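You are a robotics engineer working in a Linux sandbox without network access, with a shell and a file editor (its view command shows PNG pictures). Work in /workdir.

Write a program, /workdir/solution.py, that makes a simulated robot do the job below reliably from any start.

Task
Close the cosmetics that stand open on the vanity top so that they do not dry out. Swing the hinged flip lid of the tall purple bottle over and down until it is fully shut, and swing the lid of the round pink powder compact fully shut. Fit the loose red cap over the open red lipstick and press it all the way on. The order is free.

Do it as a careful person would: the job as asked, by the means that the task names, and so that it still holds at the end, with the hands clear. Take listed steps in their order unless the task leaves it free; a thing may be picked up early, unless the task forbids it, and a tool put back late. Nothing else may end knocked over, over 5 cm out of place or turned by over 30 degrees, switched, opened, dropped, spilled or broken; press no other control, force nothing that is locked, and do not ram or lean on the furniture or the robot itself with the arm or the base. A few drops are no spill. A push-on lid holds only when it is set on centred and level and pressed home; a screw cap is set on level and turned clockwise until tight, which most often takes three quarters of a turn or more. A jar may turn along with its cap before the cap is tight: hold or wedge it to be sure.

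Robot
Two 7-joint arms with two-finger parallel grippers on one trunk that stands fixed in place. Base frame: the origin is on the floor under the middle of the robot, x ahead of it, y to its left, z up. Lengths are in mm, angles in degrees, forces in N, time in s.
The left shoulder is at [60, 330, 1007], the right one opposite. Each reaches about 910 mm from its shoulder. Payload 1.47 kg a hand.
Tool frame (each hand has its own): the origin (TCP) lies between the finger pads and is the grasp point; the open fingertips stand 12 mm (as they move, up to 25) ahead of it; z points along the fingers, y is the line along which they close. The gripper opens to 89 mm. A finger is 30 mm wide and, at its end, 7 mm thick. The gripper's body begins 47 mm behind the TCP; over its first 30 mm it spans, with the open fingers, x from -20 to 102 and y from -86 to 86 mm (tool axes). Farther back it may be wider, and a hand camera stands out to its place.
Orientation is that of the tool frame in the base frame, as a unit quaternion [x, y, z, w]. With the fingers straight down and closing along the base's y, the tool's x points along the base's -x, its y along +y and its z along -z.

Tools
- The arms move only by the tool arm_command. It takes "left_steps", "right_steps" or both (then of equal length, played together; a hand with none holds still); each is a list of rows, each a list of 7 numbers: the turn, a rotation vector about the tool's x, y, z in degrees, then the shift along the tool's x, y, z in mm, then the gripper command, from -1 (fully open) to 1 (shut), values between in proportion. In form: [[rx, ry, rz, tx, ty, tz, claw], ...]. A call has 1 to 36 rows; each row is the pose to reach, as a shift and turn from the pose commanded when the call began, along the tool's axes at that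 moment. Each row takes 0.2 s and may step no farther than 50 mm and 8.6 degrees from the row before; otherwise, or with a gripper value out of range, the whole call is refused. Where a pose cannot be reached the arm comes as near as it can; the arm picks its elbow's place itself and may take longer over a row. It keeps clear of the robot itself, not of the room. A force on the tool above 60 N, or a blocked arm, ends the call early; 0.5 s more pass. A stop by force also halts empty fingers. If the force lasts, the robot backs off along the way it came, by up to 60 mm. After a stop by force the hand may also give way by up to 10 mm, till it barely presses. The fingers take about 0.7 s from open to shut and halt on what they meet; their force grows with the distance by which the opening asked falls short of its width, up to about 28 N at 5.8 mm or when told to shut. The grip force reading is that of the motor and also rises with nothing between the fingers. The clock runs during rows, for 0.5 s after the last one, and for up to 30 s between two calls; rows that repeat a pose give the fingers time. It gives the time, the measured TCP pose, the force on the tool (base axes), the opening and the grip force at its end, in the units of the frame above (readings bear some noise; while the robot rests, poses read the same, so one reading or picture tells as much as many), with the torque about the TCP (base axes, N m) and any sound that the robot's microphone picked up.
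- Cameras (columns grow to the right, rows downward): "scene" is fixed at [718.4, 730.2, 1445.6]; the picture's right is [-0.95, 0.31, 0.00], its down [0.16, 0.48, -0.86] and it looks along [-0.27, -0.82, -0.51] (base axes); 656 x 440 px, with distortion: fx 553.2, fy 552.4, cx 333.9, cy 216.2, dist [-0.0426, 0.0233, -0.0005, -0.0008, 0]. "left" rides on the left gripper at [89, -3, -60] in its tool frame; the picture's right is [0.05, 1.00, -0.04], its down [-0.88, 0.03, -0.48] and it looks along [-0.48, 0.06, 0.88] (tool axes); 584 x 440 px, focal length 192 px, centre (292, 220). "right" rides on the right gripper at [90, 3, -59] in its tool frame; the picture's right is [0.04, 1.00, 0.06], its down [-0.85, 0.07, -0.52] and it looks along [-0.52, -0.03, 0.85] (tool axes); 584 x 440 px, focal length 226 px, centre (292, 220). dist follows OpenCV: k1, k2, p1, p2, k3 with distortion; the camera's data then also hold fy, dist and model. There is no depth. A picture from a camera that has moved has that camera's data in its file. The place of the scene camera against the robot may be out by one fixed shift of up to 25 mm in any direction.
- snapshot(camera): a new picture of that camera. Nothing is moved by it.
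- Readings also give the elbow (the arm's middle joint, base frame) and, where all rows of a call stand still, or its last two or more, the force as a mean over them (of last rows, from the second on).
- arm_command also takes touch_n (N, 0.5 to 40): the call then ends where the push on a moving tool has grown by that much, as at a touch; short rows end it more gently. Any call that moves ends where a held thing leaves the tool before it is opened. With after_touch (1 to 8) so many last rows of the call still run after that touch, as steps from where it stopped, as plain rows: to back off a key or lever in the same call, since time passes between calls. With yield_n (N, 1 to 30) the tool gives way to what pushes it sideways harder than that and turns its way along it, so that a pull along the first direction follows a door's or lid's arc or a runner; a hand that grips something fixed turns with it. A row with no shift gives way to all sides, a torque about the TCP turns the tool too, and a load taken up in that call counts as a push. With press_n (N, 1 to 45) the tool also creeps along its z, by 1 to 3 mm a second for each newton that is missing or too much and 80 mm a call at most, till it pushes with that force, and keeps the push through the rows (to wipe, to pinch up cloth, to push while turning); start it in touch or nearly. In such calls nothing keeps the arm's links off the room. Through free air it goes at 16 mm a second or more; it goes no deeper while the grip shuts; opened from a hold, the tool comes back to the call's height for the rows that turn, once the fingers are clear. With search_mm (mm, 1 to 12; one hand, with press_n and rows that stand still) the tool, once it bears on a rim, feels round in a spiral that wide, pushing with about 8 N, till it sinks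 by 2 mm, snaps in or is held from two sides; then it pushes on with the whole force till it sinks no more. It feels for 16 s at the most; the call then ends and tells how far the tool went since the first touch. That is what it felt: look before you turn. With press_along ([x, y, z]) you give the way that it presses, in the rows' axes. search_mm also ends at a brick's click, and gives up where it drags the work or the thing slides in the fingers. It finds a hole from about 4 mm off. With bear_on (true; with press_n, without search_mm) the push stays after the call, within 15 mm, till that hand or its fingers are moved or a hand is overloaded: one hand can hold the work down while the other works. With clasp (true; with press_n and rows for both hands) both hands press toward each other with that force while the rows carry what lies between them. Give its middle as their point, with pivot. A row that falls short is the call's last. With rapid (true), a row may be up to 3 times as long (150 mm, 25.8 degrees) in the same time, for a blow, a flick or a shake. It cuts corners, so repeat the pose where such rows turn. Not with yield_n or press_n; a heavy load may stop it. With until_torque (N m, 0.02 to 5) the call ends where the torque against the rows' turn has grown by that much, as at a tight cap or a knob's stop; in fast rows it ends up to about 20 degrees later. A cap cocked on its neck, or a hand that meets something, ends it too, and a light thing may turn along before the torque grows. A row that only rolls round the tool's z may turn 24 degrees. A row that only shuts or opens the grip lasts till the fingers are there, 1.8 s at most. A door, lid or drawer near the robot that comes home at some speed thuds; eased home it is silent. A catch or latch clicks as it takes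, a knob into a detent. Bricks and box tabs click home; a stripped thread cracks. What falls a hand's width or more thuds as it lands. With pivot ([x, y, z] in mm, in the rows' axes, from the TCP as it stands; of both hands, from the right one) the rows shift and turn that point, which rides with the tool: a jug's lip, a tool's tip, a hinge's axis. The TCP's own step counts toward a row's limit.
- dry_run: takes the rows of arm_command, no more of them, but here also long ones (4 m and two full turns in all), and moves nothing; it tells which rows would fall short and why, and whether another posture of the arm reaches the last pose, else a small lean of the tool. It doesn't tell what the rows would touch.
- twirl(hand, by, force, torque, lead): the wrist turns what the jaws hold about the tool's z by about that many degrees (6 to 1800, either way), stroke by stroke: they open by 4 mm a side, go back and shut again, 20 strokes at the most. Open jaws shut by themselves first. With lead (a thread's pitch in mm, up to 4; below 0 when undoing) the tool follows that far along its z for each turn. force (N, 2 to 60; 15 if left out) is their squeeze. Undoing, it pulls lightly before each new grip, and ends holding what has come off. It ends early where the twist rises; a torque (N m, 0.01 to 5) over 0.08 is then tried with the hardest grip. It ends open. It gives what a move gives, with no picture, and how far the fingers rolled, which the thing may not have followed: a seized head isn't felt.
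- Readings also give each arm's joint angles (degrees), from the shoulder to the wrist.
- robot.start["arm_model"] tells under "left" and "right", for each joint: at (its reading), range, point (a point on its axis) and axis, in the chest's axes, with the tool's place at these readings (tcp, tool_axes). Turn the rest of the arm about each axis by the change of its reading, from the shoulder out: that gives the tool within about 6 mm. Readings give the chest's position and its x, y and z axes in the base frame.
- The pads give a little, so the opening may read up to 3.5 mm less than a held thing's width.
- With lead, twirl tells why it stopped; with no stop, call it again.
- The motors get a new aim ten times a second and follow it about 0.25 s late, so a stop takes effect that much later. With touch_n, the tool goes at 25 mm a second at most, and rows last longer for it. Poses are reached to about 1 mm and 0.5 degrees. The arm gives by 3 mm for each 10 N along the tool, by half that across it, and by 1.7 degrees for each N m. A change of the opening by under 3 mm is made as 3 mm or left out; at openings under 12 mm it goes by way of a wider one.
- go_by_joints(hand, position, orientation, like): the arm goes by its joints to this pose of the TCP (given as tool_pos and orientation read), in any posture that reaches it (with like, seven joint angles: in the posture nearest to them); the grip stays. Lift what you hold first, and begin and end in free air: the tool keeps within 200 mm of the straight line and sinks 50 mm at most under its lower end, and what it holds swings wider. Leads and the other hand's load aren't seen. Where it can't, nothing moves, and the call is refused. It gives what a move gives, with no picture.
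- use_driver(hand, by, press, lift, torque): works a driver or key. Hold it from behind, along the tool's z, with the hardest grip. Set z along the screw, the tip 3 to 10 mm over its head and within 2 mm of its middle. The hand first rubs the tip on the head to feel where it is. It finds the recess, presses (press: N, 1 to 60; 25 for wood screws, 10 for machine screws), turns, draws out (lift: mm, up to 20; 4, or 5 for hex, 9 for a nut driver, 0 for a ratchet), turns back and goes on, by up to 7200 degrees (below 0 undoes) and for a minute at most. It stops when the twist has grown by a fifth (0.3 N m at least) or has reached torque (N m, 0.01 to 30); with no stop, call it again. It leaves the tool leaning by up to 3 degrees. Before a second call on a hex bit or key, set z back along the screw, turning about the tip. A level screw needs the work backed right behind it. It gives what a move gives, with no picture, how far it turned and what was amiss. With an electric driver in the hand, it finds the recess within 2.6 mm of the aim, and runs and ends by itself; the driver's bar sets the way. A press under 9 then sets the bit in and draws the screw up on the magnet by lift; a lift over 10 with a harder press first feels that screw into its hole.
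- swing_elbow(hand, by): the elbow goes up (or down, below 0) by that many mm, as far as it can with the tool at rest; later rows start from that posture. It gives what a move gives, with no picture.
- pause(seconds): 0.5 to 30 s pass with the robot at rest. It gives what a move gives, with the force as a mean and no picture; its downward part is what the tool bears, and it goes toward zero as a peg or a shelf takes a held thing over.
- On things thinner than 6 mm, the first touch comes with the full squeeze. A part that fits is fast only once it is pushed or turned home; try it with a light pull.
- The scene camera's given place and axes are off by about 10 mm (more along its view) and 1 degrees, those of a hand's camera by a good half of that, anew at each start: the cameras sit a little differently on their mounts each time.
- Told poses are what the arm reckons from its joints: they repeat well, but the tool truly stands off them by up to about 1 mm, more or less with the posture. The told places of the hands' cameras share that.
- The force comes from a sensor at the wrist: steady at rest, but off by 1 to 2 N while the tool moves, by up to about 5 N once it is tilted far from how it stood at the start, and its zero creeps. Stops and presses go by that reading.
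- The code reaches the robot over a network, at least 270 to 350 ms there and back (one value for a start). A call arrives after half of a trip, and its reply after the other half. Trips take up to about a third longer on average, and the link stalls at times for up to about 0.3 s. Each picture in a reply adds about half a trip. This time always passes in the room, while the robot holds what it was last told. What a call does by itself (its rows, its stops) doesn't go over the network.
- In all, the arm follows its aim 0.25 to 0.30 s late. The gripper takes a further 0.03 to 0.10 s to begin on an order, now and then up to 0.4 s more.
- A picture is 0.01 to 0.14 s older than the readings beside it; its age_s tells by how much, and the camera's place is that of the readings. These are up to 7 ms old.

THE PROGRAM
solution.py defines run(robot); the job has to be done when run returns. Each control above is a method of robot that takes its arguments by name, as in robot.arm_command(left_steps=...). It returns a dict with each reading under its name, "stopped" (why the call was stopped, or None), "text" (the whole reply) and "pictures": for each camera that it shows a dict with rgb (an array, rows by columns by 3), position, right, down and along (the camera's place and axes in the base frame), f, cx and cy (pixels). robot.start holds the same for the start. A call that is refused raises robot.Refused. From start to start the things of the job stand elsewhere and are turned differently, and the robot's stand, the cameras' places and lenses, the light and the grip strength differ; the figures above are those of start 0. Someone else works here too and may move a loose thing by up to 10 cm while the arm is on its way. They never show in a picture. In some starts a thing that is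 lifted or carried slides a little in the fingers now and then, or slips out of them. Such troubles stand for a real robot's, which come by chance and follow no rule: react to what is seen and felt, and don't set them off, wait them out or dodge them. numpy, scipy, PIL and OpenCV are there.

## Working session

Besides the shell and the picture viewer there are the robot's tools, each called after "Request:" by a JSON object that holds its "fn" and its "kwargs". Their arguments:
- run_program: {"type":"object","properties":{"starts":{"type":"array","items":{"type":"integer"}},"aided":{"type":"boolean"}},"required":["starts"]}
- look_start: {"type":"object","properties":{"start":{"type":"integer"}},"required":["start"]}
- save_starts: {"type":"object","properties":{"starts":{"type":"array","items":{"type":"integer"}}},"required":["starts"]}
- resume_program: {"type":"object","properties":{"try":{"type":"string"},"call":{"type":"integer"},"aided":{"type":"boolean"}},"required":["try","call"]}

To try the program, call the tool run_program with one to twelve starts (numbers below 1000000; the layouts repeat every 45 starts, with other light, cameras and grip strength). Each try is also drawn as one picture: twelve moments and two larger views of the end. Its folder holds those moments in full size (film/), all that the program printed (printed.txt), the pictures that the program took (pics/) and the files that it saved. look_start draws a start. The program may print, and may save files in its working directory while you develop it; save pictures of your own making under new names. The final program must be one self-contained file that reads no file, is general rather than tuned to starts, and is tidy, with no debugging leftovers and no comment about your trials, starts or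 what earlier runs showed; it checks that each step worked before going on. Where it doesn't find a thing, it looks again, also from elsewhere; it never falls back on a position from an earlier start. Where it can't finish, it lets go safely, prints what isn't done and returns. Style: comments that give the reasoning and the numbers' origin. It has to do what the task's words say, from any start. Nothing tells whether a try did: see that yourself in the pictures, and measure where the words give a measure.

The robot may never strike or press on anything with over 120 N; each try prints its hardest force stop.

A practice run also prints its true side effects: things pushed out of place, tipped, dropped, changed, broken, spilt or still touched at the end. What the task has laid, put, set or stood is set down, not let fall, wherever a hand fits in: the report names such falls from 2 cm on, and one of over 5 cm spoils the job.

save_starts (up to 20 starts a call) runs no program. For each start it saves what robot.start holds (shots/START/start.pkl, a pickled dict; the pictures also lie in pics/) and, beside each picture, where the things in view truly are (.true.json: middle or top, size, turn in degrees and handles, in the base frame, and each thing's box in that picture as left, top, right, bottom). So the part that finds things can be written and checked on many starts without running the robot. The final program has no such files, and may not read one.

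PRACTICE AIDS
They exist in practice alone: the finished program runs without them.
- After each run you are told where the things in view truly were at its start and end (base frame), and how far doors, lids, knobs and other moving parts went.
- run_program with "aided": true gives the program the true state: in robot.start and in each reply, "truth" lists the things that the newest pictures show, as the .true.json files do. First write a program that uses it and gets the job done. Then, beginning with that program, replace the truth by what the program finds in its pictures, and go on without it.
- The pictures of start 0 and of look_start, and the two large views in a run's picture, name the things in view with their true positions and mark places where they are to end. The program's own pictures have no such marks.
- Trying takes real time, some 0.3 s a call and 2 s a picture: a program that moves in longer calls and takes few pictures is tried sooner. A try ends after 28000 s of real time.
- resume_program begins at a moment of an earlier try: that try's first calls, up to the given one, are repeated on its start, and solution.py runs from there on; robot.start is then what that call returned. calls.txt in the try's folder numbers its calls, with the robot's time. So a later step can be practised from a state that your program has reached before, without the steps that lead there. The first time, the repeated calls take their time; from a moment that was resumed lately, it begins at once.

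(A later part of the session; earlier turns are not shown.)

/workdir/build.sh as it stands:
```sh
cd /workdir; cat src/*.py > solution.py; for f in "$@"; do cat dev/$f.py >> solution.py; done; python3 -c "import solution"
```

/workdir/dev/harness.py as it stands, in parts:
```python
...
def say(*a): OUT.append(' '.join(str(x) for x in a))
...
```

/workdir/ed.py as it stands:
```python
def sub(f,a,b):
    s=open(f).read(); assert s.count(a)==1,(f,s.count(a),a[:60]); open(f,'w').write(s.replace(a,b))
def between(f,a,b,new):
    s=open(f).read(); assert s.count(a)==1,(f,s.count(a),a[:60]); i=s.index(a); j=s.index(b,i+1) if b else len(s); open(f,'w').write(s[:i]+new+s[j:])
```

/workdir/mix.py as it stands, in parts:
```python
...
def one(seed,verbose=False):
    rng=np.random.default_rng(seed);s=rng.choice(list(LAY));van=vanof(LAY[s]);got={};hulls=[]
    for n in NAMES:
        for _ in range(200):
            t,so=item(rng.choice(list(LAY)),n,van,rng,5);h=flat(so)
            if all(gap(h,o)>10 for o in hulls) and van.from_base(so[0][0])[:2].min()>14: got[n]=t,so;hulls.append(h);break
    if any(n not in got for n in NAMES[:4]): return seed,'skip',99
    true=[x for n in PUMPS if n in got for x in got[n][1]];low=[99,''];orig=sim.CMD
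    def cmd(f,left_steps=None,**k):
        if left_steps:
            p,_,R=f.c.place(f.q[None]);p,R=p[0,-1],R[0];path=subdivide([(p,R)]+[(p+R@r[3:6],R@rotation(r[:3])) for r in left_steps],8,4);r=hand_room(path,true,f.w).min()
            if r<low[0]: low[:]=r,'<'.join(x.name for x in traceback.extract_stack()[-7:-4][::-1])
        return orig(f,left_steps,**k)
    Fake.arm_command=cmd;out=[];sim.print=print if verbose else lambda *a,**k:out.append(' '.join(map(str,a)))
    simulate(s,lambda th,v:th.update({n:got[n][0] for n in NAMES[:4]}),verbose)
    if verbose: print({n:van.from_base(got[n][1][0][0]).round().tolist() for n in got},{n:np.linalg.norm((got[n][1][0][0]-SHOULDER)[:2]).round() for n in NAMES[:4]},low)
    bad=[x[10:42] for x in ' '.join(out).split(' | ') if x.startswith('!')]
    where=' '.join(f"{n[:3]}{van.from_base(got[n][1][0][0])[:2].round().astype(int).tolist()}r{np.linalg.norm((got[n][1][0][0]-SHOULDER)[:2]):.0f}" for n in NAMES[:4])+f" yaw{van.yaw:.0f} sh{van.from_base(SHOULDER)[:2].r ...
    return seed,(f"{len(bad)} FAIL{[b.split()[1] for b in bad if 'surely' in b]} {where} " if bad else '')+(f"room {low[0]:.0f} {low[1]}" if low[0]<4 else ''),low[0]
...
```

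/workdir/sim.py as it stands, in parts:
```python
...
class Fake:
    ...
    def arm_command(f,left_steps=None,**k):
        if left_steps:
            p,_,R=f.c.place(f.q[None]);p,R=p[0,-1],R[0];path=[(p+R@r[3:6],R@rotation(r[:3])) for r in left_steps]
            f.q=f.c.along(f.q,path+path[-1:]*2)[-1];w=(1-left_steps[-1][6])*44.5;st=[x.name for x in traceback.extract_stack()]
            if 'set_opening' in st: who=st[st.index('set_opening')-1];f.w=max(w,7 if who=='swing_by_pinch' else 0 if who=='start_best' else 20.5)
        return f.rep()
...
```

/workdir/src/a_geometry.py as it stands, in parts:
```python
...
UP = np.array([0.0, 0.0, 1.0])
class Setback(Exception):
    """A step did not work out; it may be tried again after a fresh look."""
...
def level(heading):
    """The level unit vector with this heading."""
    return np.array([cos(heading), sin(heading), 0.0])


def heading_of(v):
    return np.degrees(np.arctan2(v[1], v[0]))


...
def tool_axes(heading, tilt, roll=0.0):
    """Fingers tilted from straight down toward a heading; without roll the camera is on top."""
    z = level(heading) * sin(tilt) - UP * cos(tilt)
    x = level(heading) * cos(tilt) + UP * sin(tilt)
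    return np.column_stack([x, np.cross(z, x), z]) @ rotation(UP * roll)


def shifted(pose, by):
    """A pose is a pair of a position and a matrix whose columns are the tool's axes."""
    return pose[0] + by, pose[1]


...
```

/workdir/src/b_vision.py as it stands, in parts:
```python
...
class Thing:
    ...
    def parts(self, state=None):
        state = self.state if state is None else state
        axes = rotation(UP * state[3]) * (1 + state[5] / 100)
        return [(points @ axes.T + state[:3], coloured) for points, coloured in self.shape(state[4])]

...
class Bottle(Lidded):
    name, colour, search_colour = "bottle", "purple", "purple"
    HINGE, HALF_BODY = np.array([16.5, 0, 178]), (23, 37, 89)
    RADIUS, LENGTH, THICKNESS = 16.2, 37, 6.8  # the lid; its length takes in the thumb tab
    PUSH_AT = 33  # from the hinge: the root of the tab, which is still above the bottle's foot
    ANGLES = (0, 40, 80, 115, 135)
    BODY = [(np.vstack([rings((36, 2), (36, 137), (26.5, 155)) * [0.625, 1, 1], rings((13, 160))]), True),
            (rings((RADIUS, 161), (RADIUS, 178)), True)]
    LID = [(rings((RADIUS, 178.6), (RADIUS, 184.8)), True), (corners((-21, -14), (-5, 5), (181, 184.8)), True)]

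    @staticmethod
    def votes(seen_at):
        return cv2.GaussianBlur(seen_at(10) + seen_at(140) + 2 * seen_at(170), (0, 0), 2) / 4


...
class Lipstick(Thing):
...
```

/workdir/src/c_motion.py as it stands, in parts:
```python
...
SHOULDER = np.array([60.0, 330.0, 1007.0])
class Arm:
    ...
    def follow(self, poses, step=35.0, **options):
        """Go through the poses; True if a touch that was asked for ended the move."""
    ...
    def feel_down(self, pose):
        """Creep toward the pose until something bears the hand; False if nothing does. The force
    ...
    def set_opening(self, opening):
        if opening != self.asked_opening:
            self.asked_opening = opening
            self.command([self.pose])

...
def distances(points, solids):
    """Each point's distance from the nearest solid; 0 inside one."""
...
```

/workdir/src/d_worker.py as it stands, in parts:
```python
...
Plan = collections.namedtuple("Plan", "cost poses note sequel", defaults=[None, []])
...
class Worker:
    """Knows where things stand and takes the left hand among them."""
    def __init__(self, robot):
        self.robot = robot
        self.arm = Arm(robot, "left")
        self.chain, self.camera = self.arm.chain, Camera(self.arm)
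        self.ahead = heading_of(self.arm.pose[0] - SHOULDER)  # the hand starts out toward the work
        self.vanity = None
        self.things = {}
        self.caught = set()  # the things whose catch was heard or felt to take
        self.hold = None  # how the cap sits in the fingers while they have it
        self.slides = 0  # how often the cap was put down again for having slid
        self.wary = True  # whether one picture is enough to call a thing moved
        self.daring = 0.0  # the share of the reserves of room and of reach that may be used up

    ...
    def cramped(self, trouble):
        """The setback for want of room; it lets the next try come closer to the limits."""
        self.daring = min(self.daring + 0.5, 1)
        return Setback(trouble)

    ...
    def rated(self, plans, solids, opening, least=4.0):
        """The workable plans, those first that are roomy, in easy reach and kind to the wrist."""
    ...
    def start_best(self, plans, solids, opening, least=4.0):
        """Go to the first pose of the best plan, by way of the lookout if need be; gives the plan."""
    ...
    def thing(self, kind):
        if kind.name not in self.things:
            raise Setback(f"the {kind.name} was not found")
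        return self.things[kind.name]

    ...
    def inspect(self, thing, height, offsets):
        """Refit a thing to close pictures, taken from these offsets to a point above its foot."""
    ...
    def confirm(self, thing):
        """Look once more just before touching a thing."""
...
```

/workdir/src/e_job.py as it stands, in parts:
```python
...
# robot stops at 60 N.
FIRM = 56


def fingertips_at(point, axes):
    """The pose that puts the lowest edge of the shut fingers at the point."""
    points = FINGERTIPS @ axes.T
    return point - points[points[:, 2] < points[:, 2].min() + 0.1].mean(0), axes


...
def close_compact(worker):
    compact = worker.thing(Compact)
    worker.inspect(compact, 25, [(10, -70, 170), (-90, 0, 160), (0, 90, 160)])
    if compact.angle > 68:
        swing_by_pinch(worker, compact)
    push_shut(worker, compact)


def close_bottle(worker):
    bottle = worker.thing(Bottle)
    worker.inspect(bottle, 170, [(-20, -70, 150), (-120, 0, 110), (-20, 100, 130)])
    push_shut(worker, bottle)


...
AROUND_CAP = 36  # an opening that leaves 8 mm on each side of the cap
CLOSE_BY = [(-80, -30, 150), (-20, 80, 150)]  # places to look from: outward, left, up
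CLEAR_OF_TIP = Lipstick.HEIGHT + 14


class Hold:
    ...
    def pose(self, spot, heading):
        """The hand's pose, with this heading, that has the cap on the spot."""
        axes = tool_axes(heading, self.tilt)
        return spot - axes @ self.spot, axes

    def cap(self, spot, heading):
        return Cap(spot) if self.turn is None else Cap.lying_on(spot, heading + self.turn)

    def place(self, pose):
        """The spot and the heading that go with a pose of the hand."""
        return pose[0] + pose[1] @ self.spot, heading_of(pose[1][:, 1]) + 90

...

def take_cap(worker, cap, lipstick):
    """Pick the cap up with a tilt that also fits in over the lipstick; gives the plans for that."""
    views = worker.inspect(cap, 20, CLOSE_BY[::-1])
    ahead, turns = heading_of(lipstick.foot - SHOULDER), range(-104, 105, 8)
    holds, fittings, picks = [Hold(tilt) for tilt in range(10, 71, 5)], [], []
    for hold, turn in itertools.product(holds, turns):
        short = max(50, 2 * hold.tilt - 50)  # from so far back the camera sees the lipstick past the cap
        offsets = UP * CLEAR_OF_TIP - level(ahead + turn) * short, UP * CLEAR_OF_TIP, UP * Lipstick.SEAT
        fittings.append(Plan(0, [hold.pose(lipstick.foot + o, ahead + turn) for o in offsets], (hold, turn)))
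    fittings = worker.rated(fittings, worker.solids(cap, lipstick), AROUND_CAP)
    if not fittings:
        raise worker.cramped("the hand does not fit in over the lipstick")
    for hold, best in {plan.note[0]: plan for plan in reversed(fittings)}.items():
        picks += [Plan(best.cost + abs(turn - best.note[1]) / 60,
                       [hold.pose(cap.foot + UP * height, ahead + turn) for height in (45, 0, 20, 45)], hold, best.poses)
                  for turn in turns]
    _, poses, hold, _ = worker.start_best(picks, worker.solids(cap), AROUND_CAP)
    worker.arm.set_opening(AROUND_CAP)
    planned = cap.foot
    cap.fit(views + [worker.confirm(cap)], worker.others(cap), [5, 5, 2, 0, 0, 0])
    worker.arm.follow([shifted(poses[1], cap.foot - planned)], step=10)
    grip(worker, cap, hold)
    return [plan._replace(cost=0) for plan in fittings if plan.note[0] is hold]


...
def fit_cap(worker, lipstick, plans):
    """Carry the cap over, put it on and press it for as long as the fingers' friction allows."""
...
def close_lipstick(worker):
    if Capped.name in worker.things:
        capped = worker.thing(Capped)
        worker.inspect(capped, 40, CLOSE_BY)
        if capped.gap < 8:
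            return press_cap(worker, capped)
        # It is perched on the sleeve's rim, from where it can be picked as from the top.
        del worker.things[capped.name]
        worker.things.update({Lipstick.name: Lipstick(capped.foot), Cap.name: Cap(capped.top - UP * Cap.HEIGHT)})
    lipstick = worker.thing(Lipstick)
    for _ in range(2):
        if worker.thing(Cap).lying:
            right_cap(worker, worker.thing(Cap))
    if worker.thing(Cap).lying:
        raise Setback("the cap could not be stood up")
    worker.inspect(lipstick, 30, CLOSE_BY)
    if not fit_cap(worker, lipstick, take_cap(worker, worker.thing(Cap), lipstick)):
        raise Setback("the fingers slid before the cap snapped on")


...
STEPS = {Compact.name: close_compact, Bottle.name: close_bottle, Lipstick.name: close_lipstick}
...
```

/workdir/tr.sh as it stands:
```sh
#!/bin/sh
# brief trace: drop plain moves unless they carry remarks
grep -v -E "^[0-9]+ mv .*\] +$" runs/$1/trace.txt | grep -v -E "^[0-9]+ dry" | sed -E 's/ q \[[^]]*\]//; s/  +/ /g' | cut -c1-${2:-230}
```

```bash
cd /workdir && python3 - <<'EOF'
from ed import *
f='src/e_job.py'
between(f,'def take_cap(worker, cap, lipstick):','    for hold, best in {plan','''def fitting_plans(worker, lipstick):
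    """The workable ways to bring the cap over the lipstick, the best first; each notes its hold and heading."""
    ahead, plans = heading_of(lipstick.foot - SHOULDER), []
    for hold, heading in itertools.product(map(Hold, range(10, 71, 5)), ahead + TURNS):
        short = max(50, 2 * hold.tilt - 50)  # from so far back the camera sees the lipstick past the cap
        offsets = UP * CLEAR_OF_TIP - level(heading) * short, UP * CLEAR_OF_TIP, UP * Lipstick.SEAT
        plans.append(Plan(0, [hold.pose(lipstick.foot + offset, heading) for offset in offsets], (hold, heading)))
    return worker.rated(plans, worker.solids(lipstick, worker.thing(Cap)), AROUND_CAP)


def make_room(worker, lipstick):
    """Where the tall bottle bars the way to the lipstick, take it by the neck and set it 4 cm
    aside. That is done only once, as it has to stay within 5 cm of its place."""
    arm, bottle, plans = worker.arm, worker.thing(Bottle), []
    if worker.made_room or bottle.name not in worker.caught:
        raise worker.cramped("the hand does not fit in over the lipstick")
    worker.inspect(bottle, Bottle.NECK, ABOVE_BOTTLE)
    foot, solids, opening = bottle.foot, worker.solids(bottle), 2 * Bottle.RADIUS + 20
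    for shift in [level(heading) * 40 for heading in range(0, 360, 20)]:
        bottle.state[:3] = foot + shift
        fittings = distances(bottle.parts()[0][0], solids[1:]).min() > 5 and fitting_plans(worker, lipstick)
        for turn, tilt in itertools.product(TURNS[::2], range(25, 66, 10)) if fittings else ():
            axes = tool_axes(heading_of(foot - SHOULDER) + turn, tilt)
            neck = fingertips_at(foot + UP * (Bottle.NECK - 7), axes)
            on_tab = (axes[:, 1] @ level(bottle.heading)) ** 2  # a pad on the thumb tab might lift the lid
            plans.append(Plan(fittings[0].cost + 4 * on_tab,
                              [shifted(neck, by) for by in (UP * 45, 0, UP * 6, shift + UP * 6)], shift))
    bottle.state[:3] = foot
    _, poses, shift, _ = worker.start_best(plans, solids, opening)
    arm.set_opening(opening)
    worker.confirm(bottle)
    arm.follow(poses[1:2], step=10)
    try:
        arm.set_opening(0)
        if abs(arm.opening - 2 * Bottle.RADIUS) > 5:
            raise Setback("the fingers missed the bottle's neck")
        worker.made_room = True
        arm.follow(poses[2:], step=4)
        arm.feel_down(shifted(poses[1], shift - UP * 4))
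        bottle.state[:3] += shift
    finally:
        arm.set_opening(opening)
        arm.follow([shifted(arm.pose, UP * 45)], step=10)


def take_cap(worker, cap, fittings):
    """Pick the cap up with a tilt that suits one of the fitting plans; gives those that it suits."""
    views, picks = worker.inspect(cap, 20, CLOSE_BY[::-1]), []
''')
between(f,'        picks += [Plan(best.cost','    _, poses, hold, _ = worker','''        for heading in heading_of(cap.foot - SHOULDER) + TURNS:
            poses = [hold.pose(cap.foot + UP * height, heading) for height in (45, 0, 20, 45)]
            picks.append(Plan(best.cost + abs(heading - best.note[1]) / 60, poses, hold, best.poses))
''')
sub(f,'''    if not fit_cap(worker, lipstick, take_cap(worker, worker.thing(Cap), lipstick)):
''','''    while not (fittings := fitting_plans(worker, lipstick)):
        make_room(worker, lipstick)
    if not fit_cap(worker, lipstick, take_cap(worker, worker.thing(Cap), fittings)):
''')
sub(f,'''CLEAR_OF_TIP = Lipstick.HEIGHT + 14
''','''CLEAR_OF_TIP = Lipstick.HEIGHT + 14
TURNS = np.arange(-104, 105, 8)  # the hand's headings to try, against the way from the shoulder
''')
sub(f,'''    worker.inspect(bottle, 170, [(-20, -70, 150), (-120, 0, 110), (-20, 100, 130)])
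''','''    worker.inspect(bottle, Bottle.NECK, ABOVE_BOTTLE)
''')
sub(f,'''    worker.inspect(compact, 25, [(10, -70, 170), (-90, 0, 160), (0, 90, 160)])
''','''    worker.inspect(compact, 25, ABOVE_COMPACT)
''')
sub(f,'''FIRM = 56
''','''FIRM = 56
# Places to look from (outward, left, up): as close as the fingers allow, and some 50 degrees apart.
ABOVE_COMPACT = [(10, -70, 170), (-90, 0, 160), (0, 90, 160)]
ABOVE_BOTTLE = [(-20, -70, 150), (-120, 0, 110), (-20, 100, 130)]
''')
sub('src/b_vision.py','''    ANGLES = (0, 40, 80, 115, 135)
''','''    NECK = 170  # the height of the middle of the collar that bears the lid
    ANGLES = (0, 40, 80, 115, 135)
''')
sub('src/d_worker.py','''        self.daring = 0.0 ''','''        self.made_room = False  # whether the bottle was set aside
        self.daring = 0.0 ''')
sub('sim.py',"7 if who=='swing_by_pinch' else","7 if who=='swing_by_pinch' else 32 if who=='make_room' else")
sub('mix.py',"""if x.startswith('!')]""","""if x.startswith(('!','make'))]""")
EOF
python3 --version; sh build.sh harness && timeout 560 python3 mix.py 38 132 155 156 160 163 174 179 64 32 50 53 | head -20
```

```text
Python 3.13.15
38 1 FAIL[] bot[216, 140]r657 com[64, 263]r475 lip[246, 26]r730 cap[61, 32]r570 yaw5 sh[-399, 370] 
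132 1 FAIL[] bot[220, 147]r764 com[75, 269]r587 lip[239, 24]r837 cap[70, 65]r671 yaw-6 sh[-487, 439] 
155 2 FAIL[] bot[294, 94]r810 com[99, 194]r592 lip[254, 71]r785 cap[81, 54]r645 yaw3 sh[-445, 427] 
156 1 FAIL[] bot[219, 150]r753 com[106, 217]r622 lip[257, 69]r821 cap[55, 137]r611 yaw2 sh[-474, 443] 
160 1 FAIL[] bot[238, 152]r765 com[94, 222]r605 lip[222, 96]r773 cap[38, 128]r597 yaw-5 sh[-470, 442] 
163 7 FAIL['lipstick'] bot[297, 105]r827 com[96, 282]r584 lip[250, 76]r794 cap[107, 86]r662 yaw-6 sh[-476, 399] 
174 1 FAIL[] bot[245, 157]r755 com[115, 185]r624 lip[253, 93]r787 cap[90, 45]r668 yaw0 sh[-462, 421] 
179 1 FAIL[] bot[239, 157]r769 com[118, 184]r646 lip[257, 98]r808 cap[62, 68]r654 yaw2 sh[-474, 443] 
64 1 FAIL[] bot[231, 163]r703 com[62, 263]r513 lip[244, 18]r773 cap[80, 67]r607 yaw-1 sh[-436, 386] 
32 1 FAIL[] bot[222, 155]r722 com[78, 271]r549 lip[252, 21]r804 cap[66, 33]r639 yaw-4 sh[-455, 404] 
50 1 FAIL[] bot[234, 151]r718 com[136, 206]r607 lip[251, 76]r760 cap[90, 136]r590 yaw-4 sh[-444, 385] 
53 1 FAIL[] bot[274, 208]r719 com[66, 263]r504 lip[257, 98]r739 cap[54, 126]r544 yaw4 sh[-421, 392] 
[18.7 28.2 51.  69.2]
```

```bash
cd /workdir && cat dev/x.py && cat > dev/y.py <<'EOF'


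# ======== forced make_room and make-believe moves (the model is shifted instead of the thing)
_fp = fitting_plans; STATE = collections.Counter()
def fitting_plans(worker, lipstick):
    STATE['fp'] += 1
    if STATE['fp'] == 1: return []
    if sys._getframe(1).f_code.co_name == 'close_lipstick' and not STATE['lip']:
        STATE['lip'] = 1; lipstick.state[:3] += worker.vanity.axes @ [-25, 12, 0]; STATE['blind'] = 1; say('PRINT fake lipstick move')
    return _fp(worker, lipstick)
_cp = Worker.check_places
def check_places(self, view):
    if self.hold: STATE['blind'] = 0
    if not STATE['blind']: _cp(self, view)
Worker.check_places = check_places
_cb = close_bottle
def close_bottle(worker):
    if not STATE['bot']: STATE['bot'] = 1; worker.thing(Bottle).state[:3] += worker.vanity.axes @ [-20, 15, 0]; say('PRINT fake bottle move')
    _cb(worker)
STEPS['bottle'] = close_bottle
EOF
sh build.sh harness y
```

```text
def _run(robot):
    w = Worker(robot); w.find_vanity(); w.survey()
    lip = w.thing(Lipstick)
    plans = take_cap(w, w.thing(Cap), lip)
    spot = w.vanity.to_base([130, 120, 45]); sp=w.vanity.to_base(corners(range(100, 200, 20), range(100, 261, 20), [0]))
    spot = sp[distances(sp, w.solids()[1:]).argmax()] + UP * 80
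    w.start_best([Plan(0, [w.hold.pose(spot, heading_of(spot - SHOULDER) + t)]) for t in range(-90, 91, 10)], w.solids(), 36)
    w.arm.follow([(w.arm.pose[0], w.arm.pose[1] @ rotation([0, 20, 0]))])
    w.arm.set_opening(36); w.hold = None
    w.arm.settle(); w.look(); w.withdraw(); w.survey()
    print({n: t.state for n, t in w.things.items()})
    close_lipstick(w)
```

Request:
{"fn": "run_program", "kwargs": {"starts": [52,57], "aided": true}}

```text
start 52: the program ran to its end; ended at 372 s after 250 calls; force stops 0; side effects: none; picture: runs/019_start52/film.png
truly, at the start (base frame, mm): body mist flip lid middle [757.0, 187.0, 1003.0], turned to 139.8 degrees (shut 0.0, open 150.0); compact lid middle [616.0, 203.0, 862.0], turned to 102.5 degrees (shut 0.0, open 120.0); lipstick middle [733.0, 98.0, 850.0], turned -123.0 degrees; lipstick cap middle [536.0, 74.0, 839.0], turned 139.0 degrees
truly, at the end (base frame, mm): body mist flip lid middle [756.0, 154.0, 999.0], turned to -0.0 degrees (shut 0.0, open 150.0); compact lid middle [589.0, 164.0, 832.0], turned to -0.0 degrees (shut 0.0, open 120.0); lipstick middle [733.0, 98.0, 850.0], turned -123.0 degrees; face wash pump middle [828.0, 247.0, 975.0], slid to -0.0 (shut 0.0, open 14.0); body mist bottle middle [756.0, 155.0, 906.0], turned -2.0 degrees; powder compact middle [589.0, 164.0, 822.0], turned -34.0 degrees; hand towel middle [779.0, -19.0, 960.0], its own corners [[891.0, 16.0, 804.0], [648.0, -23.0, 828.0], [674.0, -51.0, 807.0], [915.0, -15.0, 840.0]], 11% lying open; lipstick cap middle [733.0, 98.0, 867.0], turned 115.0 degrees
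truly, parts that move: body mist flip lid turns from 0 (shut) to 150 (open) degrees: 139.8 at the start, -0 to 139.8 on the way, -0 at the end; compact lid turns from 0 (shut) to 120 (open) degrees: 102.5 at the start, -0 to 102.5 on the way, -0 at the end; face wash pump slides from 0 (shut) to 14 (open) mm: -0 at the start, -0 to -0 on the way, -0 at the end; hand soap pump slides from 0 (shut) to 14 (open) mm: -0 at the start, -0 to -0 on the way, -0 at the end; daily lotion pump slides from 0 (shut) to 14 (open) mm: -0 at the start, -0 to -0 on the way, -0 at the end; far vanity top drawer slides from 0 (shut) to 379 (open) mm: 0 at the start, 0 to 0 on the way, 0 at the end; sink faucet lever turns from 0 (shut) to 30 (open) degrees: -0 at the start, -0 to -0 on the way, -0 at the end; sink drain rod slides from 0 (shut) to 16 (open) mm: -0 at the start, -0 to -0 on the way, -0 at the end
fake bottle move
Setback: there is no clear way for the hand.
fake lipstick move
Setback: the lipstick has moved.
slide -0.0800420815706957
seat [ 0.2  0.1 29.2] False
home [ 0.5 -0.1 27.9] True [-3.9  2.2 11.3]
The compact is closed.
The bottle is closed.
The lipstick is closed.

start 57: the program ran to its end; ended at 381 s after 248 calls; force stops 0; side effects: none; picture: runs/019_start57/film.png
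truly, at the start (base frame, mm): body mist flip lid middle [475.0, 526.0, 1013.0], turned to 125.1 degrees (shut 0.0, open 150.0); compact lid middle [344.0, 478.0, 868.0], turned to 92.4 degrees (shut 0.0, open 120.0); lipstick middle [538.0, 390.0, 856.0], turned 12.0 degrees; body mist bottle middle [495.0, 505.0, 912.0], turned 43.0 degrees; face wash pump middle [621.0, 636.0, 982.0], slid to -0.0 (shut 0.0, open 14.0); daily lotion pump middle [690.0, 599.0, 1026.0], slid to -0.0 (shut 0.0, open 14.0); hand towel middle [680.0, 415.0, 966.0], its own corners [[754.0, 508.0, 810.0], [574.0, 339.0, 834.0], [611.0, 330.0, 813.0], [790.0, 495.0, 846.0]], 11% lying open; lipstick cap middle [430.0, 357.0, 845.0], turned -118.0 degrees; powder compact middle [384.0, 481.0, 828.0], turned 94.0 degrees; hand soap pump middle [667.0, 738.0, 1039.0], slid to -0.0 (shut 0.0, open 14.0); face wash pump bottle middle [629.0, 639.0, 887.0], turned -68.0 degrees; daily lotion pump bottle middle [698.0, 596.0, 909.0], turned -112.0 degrees
truly, at the end (base frame, mm): body mist flip lid middle [466.0, 531.0, 1005.0], turned to 0.0 degrees (shut 0.0, open 150.0); compact lid middle [386.0, 480.0, 837.0], turned to -0.0 degrees (shut 0.0, open 120.0); lipstick middle [538.0, 389.0, 856.0], turned 13.0 degrees; face wash pump middle [621.0, 636.0, 982.0], slid to -0.0 (shut 0.0, open 14.0); hand towel middle [680.0, 415.0, 966.0], its own corners [[754.0, 508.0, 810.0], [574.0, 339.0, 834.0], [611.0, 330.0, 813.0], [790.0, 495.0, 846.0]], 11% lying open; body mist bottle middle [465.0, 531.0, 912.0], turned 43.0 degrees; lipstick cap middle [538.0, 389.0, 874.0], turned -179.0 degrees; daily lotion pump bottle middle [698.0, 596.0, 909.0], turned -112.0 degrees; face wash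 pump bottle middle [629.0, 639.0, 887.0], turned -68.0 degrees; powder compact middle [386.0, 480.0, 828.0], turned 93.0 degrees
truly, parts that move: body mist flip lid turns from 0 (shut) to 150 (open) degrees: 125.1 at the start, -0 to 125.1 on the way, 0 at the end; compact lid turns from 0 (shut) to 120 (open) degrees: 92.4 at the start, -0 to 92.9 on the way, -0 at the end; face wash pump slides from 0 (shut) to 14 (open) mm: -0 at the start, -0 to -0 on the way, -0 at the end; daily lotion pump slides from 0 (shut) to 14 (open) mm: -0 at the start, -0 to -0 on the way, -0 at the end; hand soap pump slides from 0 (shut) to 14 (open) mm: -0 at the start, -0 to -0 on the way, -0 at the end; sink faucet lever turns from 0 (shut) to 30 (open) degrees: -0 at the start, -0 to -0 on the way, -0 at the end; far vanity top drawer slides from 0 (shut) to 379 (open) mm: 0 at the start, 0 to 0 on the way, 0 at the end; sink stopper slides from 0 (shut) to 16 (open) mm: 0 at the start, 0 to 0 on the way, 0 at the end
fake bottle move
fake lipstick move
Setback: the lipstick has moved.
slide 0.09846345235413878
seat [-0.1 -0.7 26.9] True
home [ 0.  -0.1 26.5] True [-3.7 -0.9 14. ]
The compact is closed.
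The bottle is closed.
The lipstick is closed.
```

```bash
cd /workdir; ./tr.sh 019_start57 150 | grep -v -E "TOUCH|press|fitting_plans" | sed -n '/fake bottle/,/fake lip/p' | cut -c1-150 | head -20; echo; ./tr.sh 019_start57 190 | grep -B4 "PRINT seat"; echo; ./tr.sh 019_start52 150 | grep -B4 "no clear way"
```

```text
PRINT fake bottle move
 fit inspect bottle [14, 15, 16] q0.82 [494.5 504.7 824.5 132.7 126.3 -0.7] d [24.8 1.5 -1.1] err [-0.5 -0.3 1.5 -0.3 1.2 -0.7]
 plans push_shut [1. 1.1 1.1] 60 joints [0.01, -0.01, 0.0, -0.05, -0.02]
 chose push_shut 0 1.0 h36 t15 [-43 -16 13 120 2 61 6] cpu 0.1
 fit confirm bottle [17] q0.83 [494.8 505. 824.5 132.7 126.3 -0.7] d [0.3 0.3 0. ] err [-0.2 -0. 1.5 -0.3 1.2 -0.7]
100 mv 155.9 [511.2, 498.9, 1042.4] h36 t15 F [0.1, 0.0, 0.0] w 0.0 |st flip lid 11
 fit inspect lipstick [18, 19] q0.80 [537.6 389.5 825. 1.3 0. 0. ] d [-0.3 -0.4 -1.3] err [-0.4 -0.5 2. 1.3 0. 0. ]
 fit inspect bottle [20, 21, 22] q0.75 [494.6 504.8 824.6 131.1 1.6 -1. ] d [0.1 0. 0.1] err [-0.4 -0.2 1.6 -1.9 1.6 -1. ]
 plans make_room [5.2 5.2 5.3] 573 joints [0.0, -0.01, 0.0, -0.04, -0.02]
 chose make_room 0 5.2 h-50 t25 [-60 -6 25 111 29 74 -93] cpu 0.4
 fit confirm bottle [23] q0.71 [495. 504.6 824.6 131.1 1.6 -1. ] d [ 0.4 -0.1 -0. ] err [ 0. -0.4 1.6 -1.9 1.6 -1. ]
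137 mv 216.4 [465.2, 528.1, 1022.2] h-49 t25 F [0.4, -0.5, -4.1] w 32.7 |mist bottle [464, 531, 918, 1, 43.0]
PRINT fake lipstick move

221 mv 337.9 [529.1, 391.3, 914.6] h-8 t49 F [0.4, -0.4, 0.1] w 20.4 |ipstick cap [538, 390, 900, 0, -179.0]
222 mv 339.0 [528.3, 391.4, 912.2] h-9 t49 F [0.2, -0.4, -0.2] w 20.4 |ipstick cap [537, 390, 897, 0, -179.0]
223 mv 341.0 [529.1, 391.1, 905.2] h-9 t49 F [0.2, -0.6, -0.2] w 20.4 touch_n [0.07, -0.01, 0.07] ['stopped in row 6: TOUCH'] |ipstick cap [538, 390, 891, 0, -179.0]
224 mv 344.1 [528.8, 390.8, 889.3] h-8 t49 F [0.6, 0.0, -0.2] w 20.4 touch_n [0.02, 0.06, 0.0] ['heard: snap', 'stopped in row 11: TOUCH'] |lipstick [538, 389, 856, 0, 13.0] |ipstick cap [53
PRINT seat [-0.1 -0.7 26.9] True

93 mv 145.7 [754.2, 139.9, 1064.3] h0 t34 F [0.3, 0.6, 0.0] w 0.0 |mist bottle [756, 155, 906, 0, -2.0]
 fit inspect lipstick [15, 16] q0.90 [733.2 98.2 817.4 0.8 -0. 0.2] d [0.1 0.3 0.1] err [ 0.2 0.2 0.4 0.8 -0. 0.2]
 fit inspect bottle [17, 18, 19] q0.82 [756.6 155.7 818.4 90.1 0. -0.6] d [-0.1 0.3 0.7] err [ 0.6 0.7 1.4 2.1 0. -0.6]
 plans make_room [] 0 joints [0.02, -0.03, 0.01, 0.09, -0.06]
PRINT Setback: there is no clear way for the hand.
```

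```bash
cd /workdir && sed -i 's/take_cap(w, w.thing(Cap), lip)/take_cap(w, w.thing(Cap), fitting_plans(w, lip))/' dev/x.py && sh build.sh harness x
```

```text
(no output)
```

Request:
{"fn": "run_program", "kwargs": {"starts": [20,58,46,74], "aided": true}}

```text
start 20: the program ran to its end; ended at 275 s after 185 calls; force stops 0; side effects: none; picture: runs/020_start20/film.png
truly, at the start (base frame, mm): body mist flip lid middle [813.0, 171.0, 1018.0], turned to 130.0 degrees (shut 0.0, open 150.0); compact lid middle [543.0, 252.0, 879.0], turned to 93.1 degrees (shut 0.0, open 120.0); lipstick middle [599.0, 4.0, 862.0], turned 150.0 degrees; lipstick cap middle [584.0, 113.0, 851.0], turned 177.0 degrees
truly, at the end (base frame, mm): body mist flip lid middle [813.0, 171.0, 1018.0], turned to 130.0 degrees (shut 0.0, open 150.0); compact lid middle [543.0, 252.0, 879.0], turned to 93.1 degrees (shut 0.0, open 120.0); lipstick middle [600.0, 5.0, 862.0], turned 149.0 degrees; lipstick cap middle [600.0, 5.0, 880.0], turned 72.0 degrees; hand towel middle [815.0, -42.0, 972.0], its own corners [[928.0, -7.0, 816.0], [684.0, -45.0, 840.0], [711.0, -73.0, 819.0], [951.0, -38.0, 852.0]], 11% lying open; powder compact middle [565.0, 212.0, 835.0], turned 29.0 degrees; body mist bottle middle [840.0, 156.0, 918.0], turned 60.0 degrees; far vanity top drawer middle [736.0, 115.0, 697.0], slid to 0.0 (shut 0.0, open 379.0); face wash pump middle [904.0, 237.0, 987.0], slid to -0.0 (shut 0.0, open 14.0); face wash pump bottle middle [911.0, 233.0, 893.0], turned -121.0 degrees; daily lotion pump middle [965.0, 128.0, 1031.0], slid to -0.0 (shut 0.0, open 14.0); daily lotion pump bottle middle [973.0, 131.0, 915.0], turned -66.0 degrees
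truly, parts that move: body mist flip lid turns from 0 (shut) to 150 (open) degrees: 130 at the start, 130 to 130 on the way, 130 at the end; compact lid turns from 0 (shut) to 120 (open) degrees: 93.1 at the start, 93.1 to 93.1 on the way, 93.1 at the end; face wash pump slides from 0 (shut) to 14 (open) mm: -0 at the start, -0 to -0 on the way, -0 at the end; hand soap pump slides from 0 (shut) to 14 (open) mm: -0 at the start, -0 to -0 on the way, -0 at the end; daily lotion pump slides from 0 (shut) to 14 (open) mm: -0 at the start, -0 to -0 on the way, -0 at the end; far vanity top drawer slides from 0 (shut) to 379 (open) mm: 0 at the start, 0 to 0 on the way, 0 at the end; sink faucet lever turns from 0 (shut) to 30 (open) degrees: -0 at the start, -0 to -0 on the way, -0 at the end; sink drain rod slides from 0 (shut) to 16 (open) mm: -0 at the start, -0 to -0 on the way, -0 at the end
{'bottle': array([839.6, 155.9, 830.7, 150.2, 130.1,  -0.8]), 'compact': array([565.2, 212.2, 829.5, 119.8,  94.2,   5.7]), 'cap': array([741.6,  48.3, 838.6, 162.8,  90. ,  -0. ]), 'lipstick': array([599.4,   5. , 831.6, -18.4,  -0. ,   0.1])}
end 1 0.38 1.4011766
end -1 0.47 1.9775146
end -1 0.64 2.1864579
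end 1 0.65 0.7007667
slide 0.29707827789093244
seat [ 0.9  0.  29.1] False
home [-0.4  0.7 27.7] True [-2.1  3.4 20.9]

start 58: the program ran to its end; ended at 252 s after 184 calls; force stops 0; side effects: none; picture: runs/020_start58/film.png
truly, at the start (base frame, mm): body mist flip lid middle [824.0, 48.0, 1015.0], turned to 135.2 degrees (shut 0.0, open 150.0); compact lid middle [644.0, 180.0, 876.0], turned to 93.3 degrees (shut 0.0, open 120.0); lipstick middle [709.0, 52.0, 860.0], turned -129.0 degrees; lipstick cap middle [596.0, -80.0, 849.0], turned -144.0 degrees
truly, at the end (base frame, mm): body mist flip lid middle [824.0, 48.0, 1015.0], turned to 135.2 degrees (shut 0.0, open 150.0); compact lid middle [644.0, 180.0, 876.0], turned to 93.3 degrees (shut 0.0, open 120.0); lipstick middle [709.0, 52.0, 860.0], turned -130.0 degrees; lipstick cap middle [709.0, 52.0, 878.0], turned 1.0 degrees; body mist bottle middle [802.0, 26.0, 916.0], turned -44.0 degrees; face wash pump middle [849.0, 70.0, 986.0], slid to -0.0 (shut 0.0, open 14.0); face wash pump bottle middle [856.0, 73.0, 891.0], turned -67.0 degrees; powder compact middle [617.0, 147.0, 833.0], turned -39.0 degrees; daily lotion pump bottle middle [915.0, -38.0, 913.0], turned -134.0 degrees; daily lotion pump middle [909.0, -33.0, 1030.0], slid to -0.0 (shut 0.0, open 14.0); hand towel middle [773.0, -186.0, 970.0], its own corners [[890.0, -173.0, 814.0], [644.0, -165.0, 838.0], [664.0, -198.0, 817.0], [908.0, -208.0, 850.0]], 11% lying open; hand soap pump bottle middle [960.0, 105.0, 920.0], turned -110.0 degrees; hand soap pump middle [952.0, 108.0, 1043.0], slid to -0.0 (shut 0.0, open 14.0); sink stopper middle [769.0, 349.0, 722.0], slid to 0.0 (shut 0.0,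 open 16.0)
truly, parts that move: body mist flip lid turns from 0 (shut) to 150 (open) degrees: 135.2 at the start, 135.2 to 135.2 on the way, 135.2 at the end; compact lid turns from 0 (shut) to 120 (open) degrees: 93.3 at the start, 93.3 to 93.3 on the way, 93.3 at the end; face wash pump slides from 0 (shut) to 14 (open) mm: -0 at the start, -0 to -0 on the way, -0 at the end; hand soap pump slides from 0 (shut) to 14 (open) mm: -0 at the start, -0 to -0 on the way, -0 at the end; daily lotion pump slides from 0 (shut) to 14 (open) mm: -0 at the start, -0 to -0 on the way, -0 at the end; far vanity top drawer slides from 0 (shut) to 379 (open) mm: 0 at the start, 0 to 0 on the way, 0 at the end; sink faucet lever turns from 0 (shut) to 30 (open) degrees: -0 at the start, -0 to -0 on the way, -0 at the end; sink drain rod slides from 0 (shut) to 16 (open) mm: -0 at the start, -0 to -0 on the way, -0 at the end
{'bottle': array([802.4,  26.4, 827.7,  45.2, 136.2,  -0. ]), 'compact': array([617.8, 147. , 828.3,  51.2,  93.1,   1.7]), 'cap': array([658.9, -52.2, 837.7, 170.8,  90.2,   0. ]), 'lipstick': array([710. ,  52.3, 828.1,  -2.2,  -0. ,   0. ])}
end -1 0.48 0.7491021
end 1 0.4 1.2488961
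end -1 0.48 2.1904714
end -1 0.63 2.7899232
end 1 0.65 0.6946296
slide 0.012751677805624695
seat [ 0.4 -0.3 29.4] False
home [-0.4  0.6 28.6] True [-1.4  0.2 13.9]

start 46: the program ran to its end; ended at 119 s after 87 calls; force stops 0; side effects: lipstick/cap tipped; picture: runs/020_start46/film.png
truly, at the start (base frame, mm): body mist flip lid middle [725.0, -15.0, 1016.0], turned to 139.0 degrees (shut 0.0, open 150.0); compact lid middle [613.0, 135.0, 876.0], turned to 104.2 degrees (shut 0.0, open 120.0); lipstick middle [614.0, -76.0, 863.0], turned 44.0 degrees; powder compact middle [569.0, 110.0, 835.0], turned -60.0 degrees; lipstick cap middle [541.0, -72.0, 852.0], turned 133.0 degrees
truly, at the end (base frame, mm): body mist flip lid middle [725.0, -15.0, 1016.0], turned to 139.0 degrees (shut 0.0, open 150.0); compact lid middle [613.0, 135.0, 876.0], turned to 104.2 degrees (shut 0.0, open 120.0); lipstick middle [614.0, -76.0, 863.0], turned 44.0 degrees; powder compact middle [569.0, 110.0, 835.0], turned -60.0 degrees; lipstick cap middle [680.0, -14.0, 840.0], turned 72.0 degrees; body mist bottle middle [733.0, -46.0, 919.0], turned 16.0 degrees; far vanity top drawer middle [719.0, -52.0, 698.0], slid to 0.0 (shut 0.0, open 379.0); face wash pump bottle middle [847.0, 6.0, 894.0], turned -89.0 degrees; face wash pump middle [838.0, 6.0, 988.0], slid to -0.0 (shut 0.0, open 14.0); hand towel middle [769.0, -220.0, 973.0], its own corners [[886.0, -205.0, 816.0], [640.0, -200.0, 841.0], [661.0, -233.0, 820.0], [904.0, -240.0, 852.0]], 11% lying open; sink stopper middle [759.0, 316.0, 725.0], slid to 0.0 (shut 0.0, open 16.0); hand soap pump bottle middle [963.0, 98.0, 922.0], turned -55.0 degrees; hand soap pump middle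 [956.0, 94.0, 1045.0], slid to -0.0 (shut 0.0, open 14.0)
truly, parts that move: body mist flip lid turns from 0 (shut) to 150 (open) degrees: 139 at the start, 139 to 139 on the way, 139 at the end; compact lid turns from 0 (shut) to 120 (open) degrees: 104.2 at the start, 104.2 to 104.2 on the way, 104.2 at the end; face wash pump slides from 0 (shut) to 14 (open) mm: -0 at the start, -0 to -0 on the way, -0 at the end; hand soap pump slides from 0 (shut) to 14 (open) mm: -0 at the start, -0 to -0 on the way, -0 at the end; daily lotion pump slides from 0 (shut) to 14 (open) mm: -0 at the start, -0 to -0 on the way, -0 at the end; far vanity top drawer slides from 0 (shut) to 379 (open) mm: 0 at the start, 0 to 0 on the way, 0 at the end; sink faucet lever turns from 0 (shut) to 30 (open) degrees: -0 at the start, -0 to -0 on the way, -0 at the end; sink drain rod slides from 0 (shut) to 16 (open) mm: -0 at the start, -0 to -0 on the way, -0 at the end
{'bottle': array([732.9, -46.6, 831.5, 105.9, 138.8,  -0.8]), 'compact': array([568.7, 109.4, 830.3,  29.7, 105.3,   2.5]), 'cap': array([699.9, -20.1, 839.9, 164.6,  90.3,   0.1]), 'lipstick': array([613.6, -76.6, 831.5,  -2.9,   0. ,  -0.1])}
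end 1 0.39 1.4171124
CRASH olution.py", line 1753, in _run
    close_lipstick(w)
    ~~~~~~~~~~~~~~^^^
  File "solution.py", line 1598, in close_lipstick
    right_cap(worker, worker.thing(Cap))
    ~~~~~~~~~^^^^^^^^^^^^^^^^^^^^^^^^^^^
  File "solution.py", line 1441, in right_cap
    hold, pose = worker.start_best(plans, worker.solids(cap), AROUND_CAP).note
                 ~~~~~~~~~~~~~~~~~^^^^^^^^^^^^^^^^^^^^^^^^^^^^^^^^^^^^^^^
  File "solution.py", line 1728, in start_best
    r = _best(self, plans, *a, **k); rank = [p is r for p in self._r].index(True)
  File "solution.py", line 1087, in start_best
    raise self.cramped("there is no clear way for the hand")
<run_path>.Setback: there is no clear way for the hand

start 74: the program ran to its end; ended at 223 s after 139 calls; force stops 0; side effects: lipstick/cap tipped; lipstick/cap is still touched; picture: runs/020_start74/film.png
truly, at the start (base frame, mm): body mist flip lid middle [722.0, 96.0, 1015.0], turned to 124.4 degrees (shut 0.0, open 150.0); compact lid middle [609.0, 196.0, 869.0], turned to 100.0 degrees (shut 0.0, open 120.0); lipstick middle [619.0, -66.0, 858.0], turned 11.0 degrees
truly, at the end (base frame, mm): body mist flip lid middle [722.0, 96.0, 1015.0], turned to 124.4 degrees (shut 0.0, open 150.0); compact lid middle [609.0, 197.0, 869.0], turned to 100.0 degrees (shut 0.0, open 120.0); lipstick middle [619.0, -66.0, 858.0], turned 11.0 degrees; lipstick cap middle [619.0, -67.0, 928.0], turned 130.0 degrees; hand towel middle [767.0, -137.0, 968.0], its own corners [[883.0, -120.0, 812.0], [637.0, -120.0, 836.0], [658.0, -152.0, 815.0], [902.0, -154.0, 848.0]], 11% lying open; body mist bottle middle [738.0, 72.0, 914.0], turned 34.0 degrees; powder compact middle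 [629.0, 156.0, 830.0], turned 26.0 degrees; face wash pump middle [861.0, 74.0, 983.0], slid to -0.0 (shut 0.0, open 14.0); face wash pump bottle middle [862.0, 66.0, 889.0], turned -173.0 degrees; daily lotion pump bottle middle [929.0, 11.0, 911.0], turned -129.0 degrees; daily lotion pump middle [923.0, 16.0, 1027.0], slid to -0.0 (shut 0.0, open 14.0)
truly, parts that move: body mist flip lid turns from 0 (shut) to 150 (open) degrees: 124.4 at the start, 124.4 to 124.4 on the way, 124.4 at the end; compact lid turns from 0 (shut) to 120 (open) degrees: 100 at the start, 100 to 100 on the way, 100 at the end; face wash pump slides from 0 (shut) to 14 (open) mm: -0 at the start, -0 to -0 on the way, -0 at the end; hand soap pump slides from 0 (shut) to 14 (open) mm: -0 at the start, -0 to -0 on the way, -0 at the end; daily lotion pump slides from 0 (shut) to 14 (open) mm: -0 at the start, -0 to -0 on the way, -0 at the end; far vanity top drawer slides from 0 (shut) to 379 (open) mm: 0 at the start, 0 to 0 on the way, 0 at the end; sink faucet lever turns from 0 (shut) to 30 (open) degrees: -0 at the start, -0 to -0 on the way, -0 at the end; sink drain rod slides from 0 (shut) to 16 (open) mm: -0 at the start, -0 to -0 on the way, -0 at the end
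{'bottle': array([738.2,  71.2, 826. , 124.8, 124.5,  -0.6]), 'compact': array([629.2, 156.3, 825.1, 116.1, 101.4,  -5.1]), 'lipstick': array([618.8, -67.1, 826.5,  12.5,   0. ,  -0. ]), 'cap': array([531.5, 115.1, 835.3,  54.7,  90. ,  -0.1])}
end -1 0.51 1.2328589
end 1 0.64 1.9951832
slide 0.14875982698220014
CRASH on.py", line 1736, in run
    try: _run(Spy(robot))
         ~~~~^^^^^^^^^^^^
  File "solution.py", line 1753, in _run
    close_lipstick(w)
    ~~~~~~~~~~~~~~^^^
  File "solution.py", line 1604, in close_lipstick
    if not fit_cap(worker, lipstick, take_cap(worker, worker.thing(Cap), fittings)):
           ~~~~~~~^^^^^^^^^^^^^^^^^^^^^^^^^^^^^^^^^^^^^^^^^^^^^^^^^^^^^^^^^^^^^^^^^
  File "solution.py", line 1561, in fit_cap
    lower_over_sleeve(worker, lipstick.foot, poses[1][1])
    ~~~~~~~~~~~~~~~~~^^^^^^^^^^^^^^^^^^^^^^^^^^^^^^^^^^^^
  File "solution.py", line 1523, in lower_over_sleeve
    raise Setback("the cap met the lipstick's tip")
<run_path>.Setback: the cap met the lipstick's tip
```

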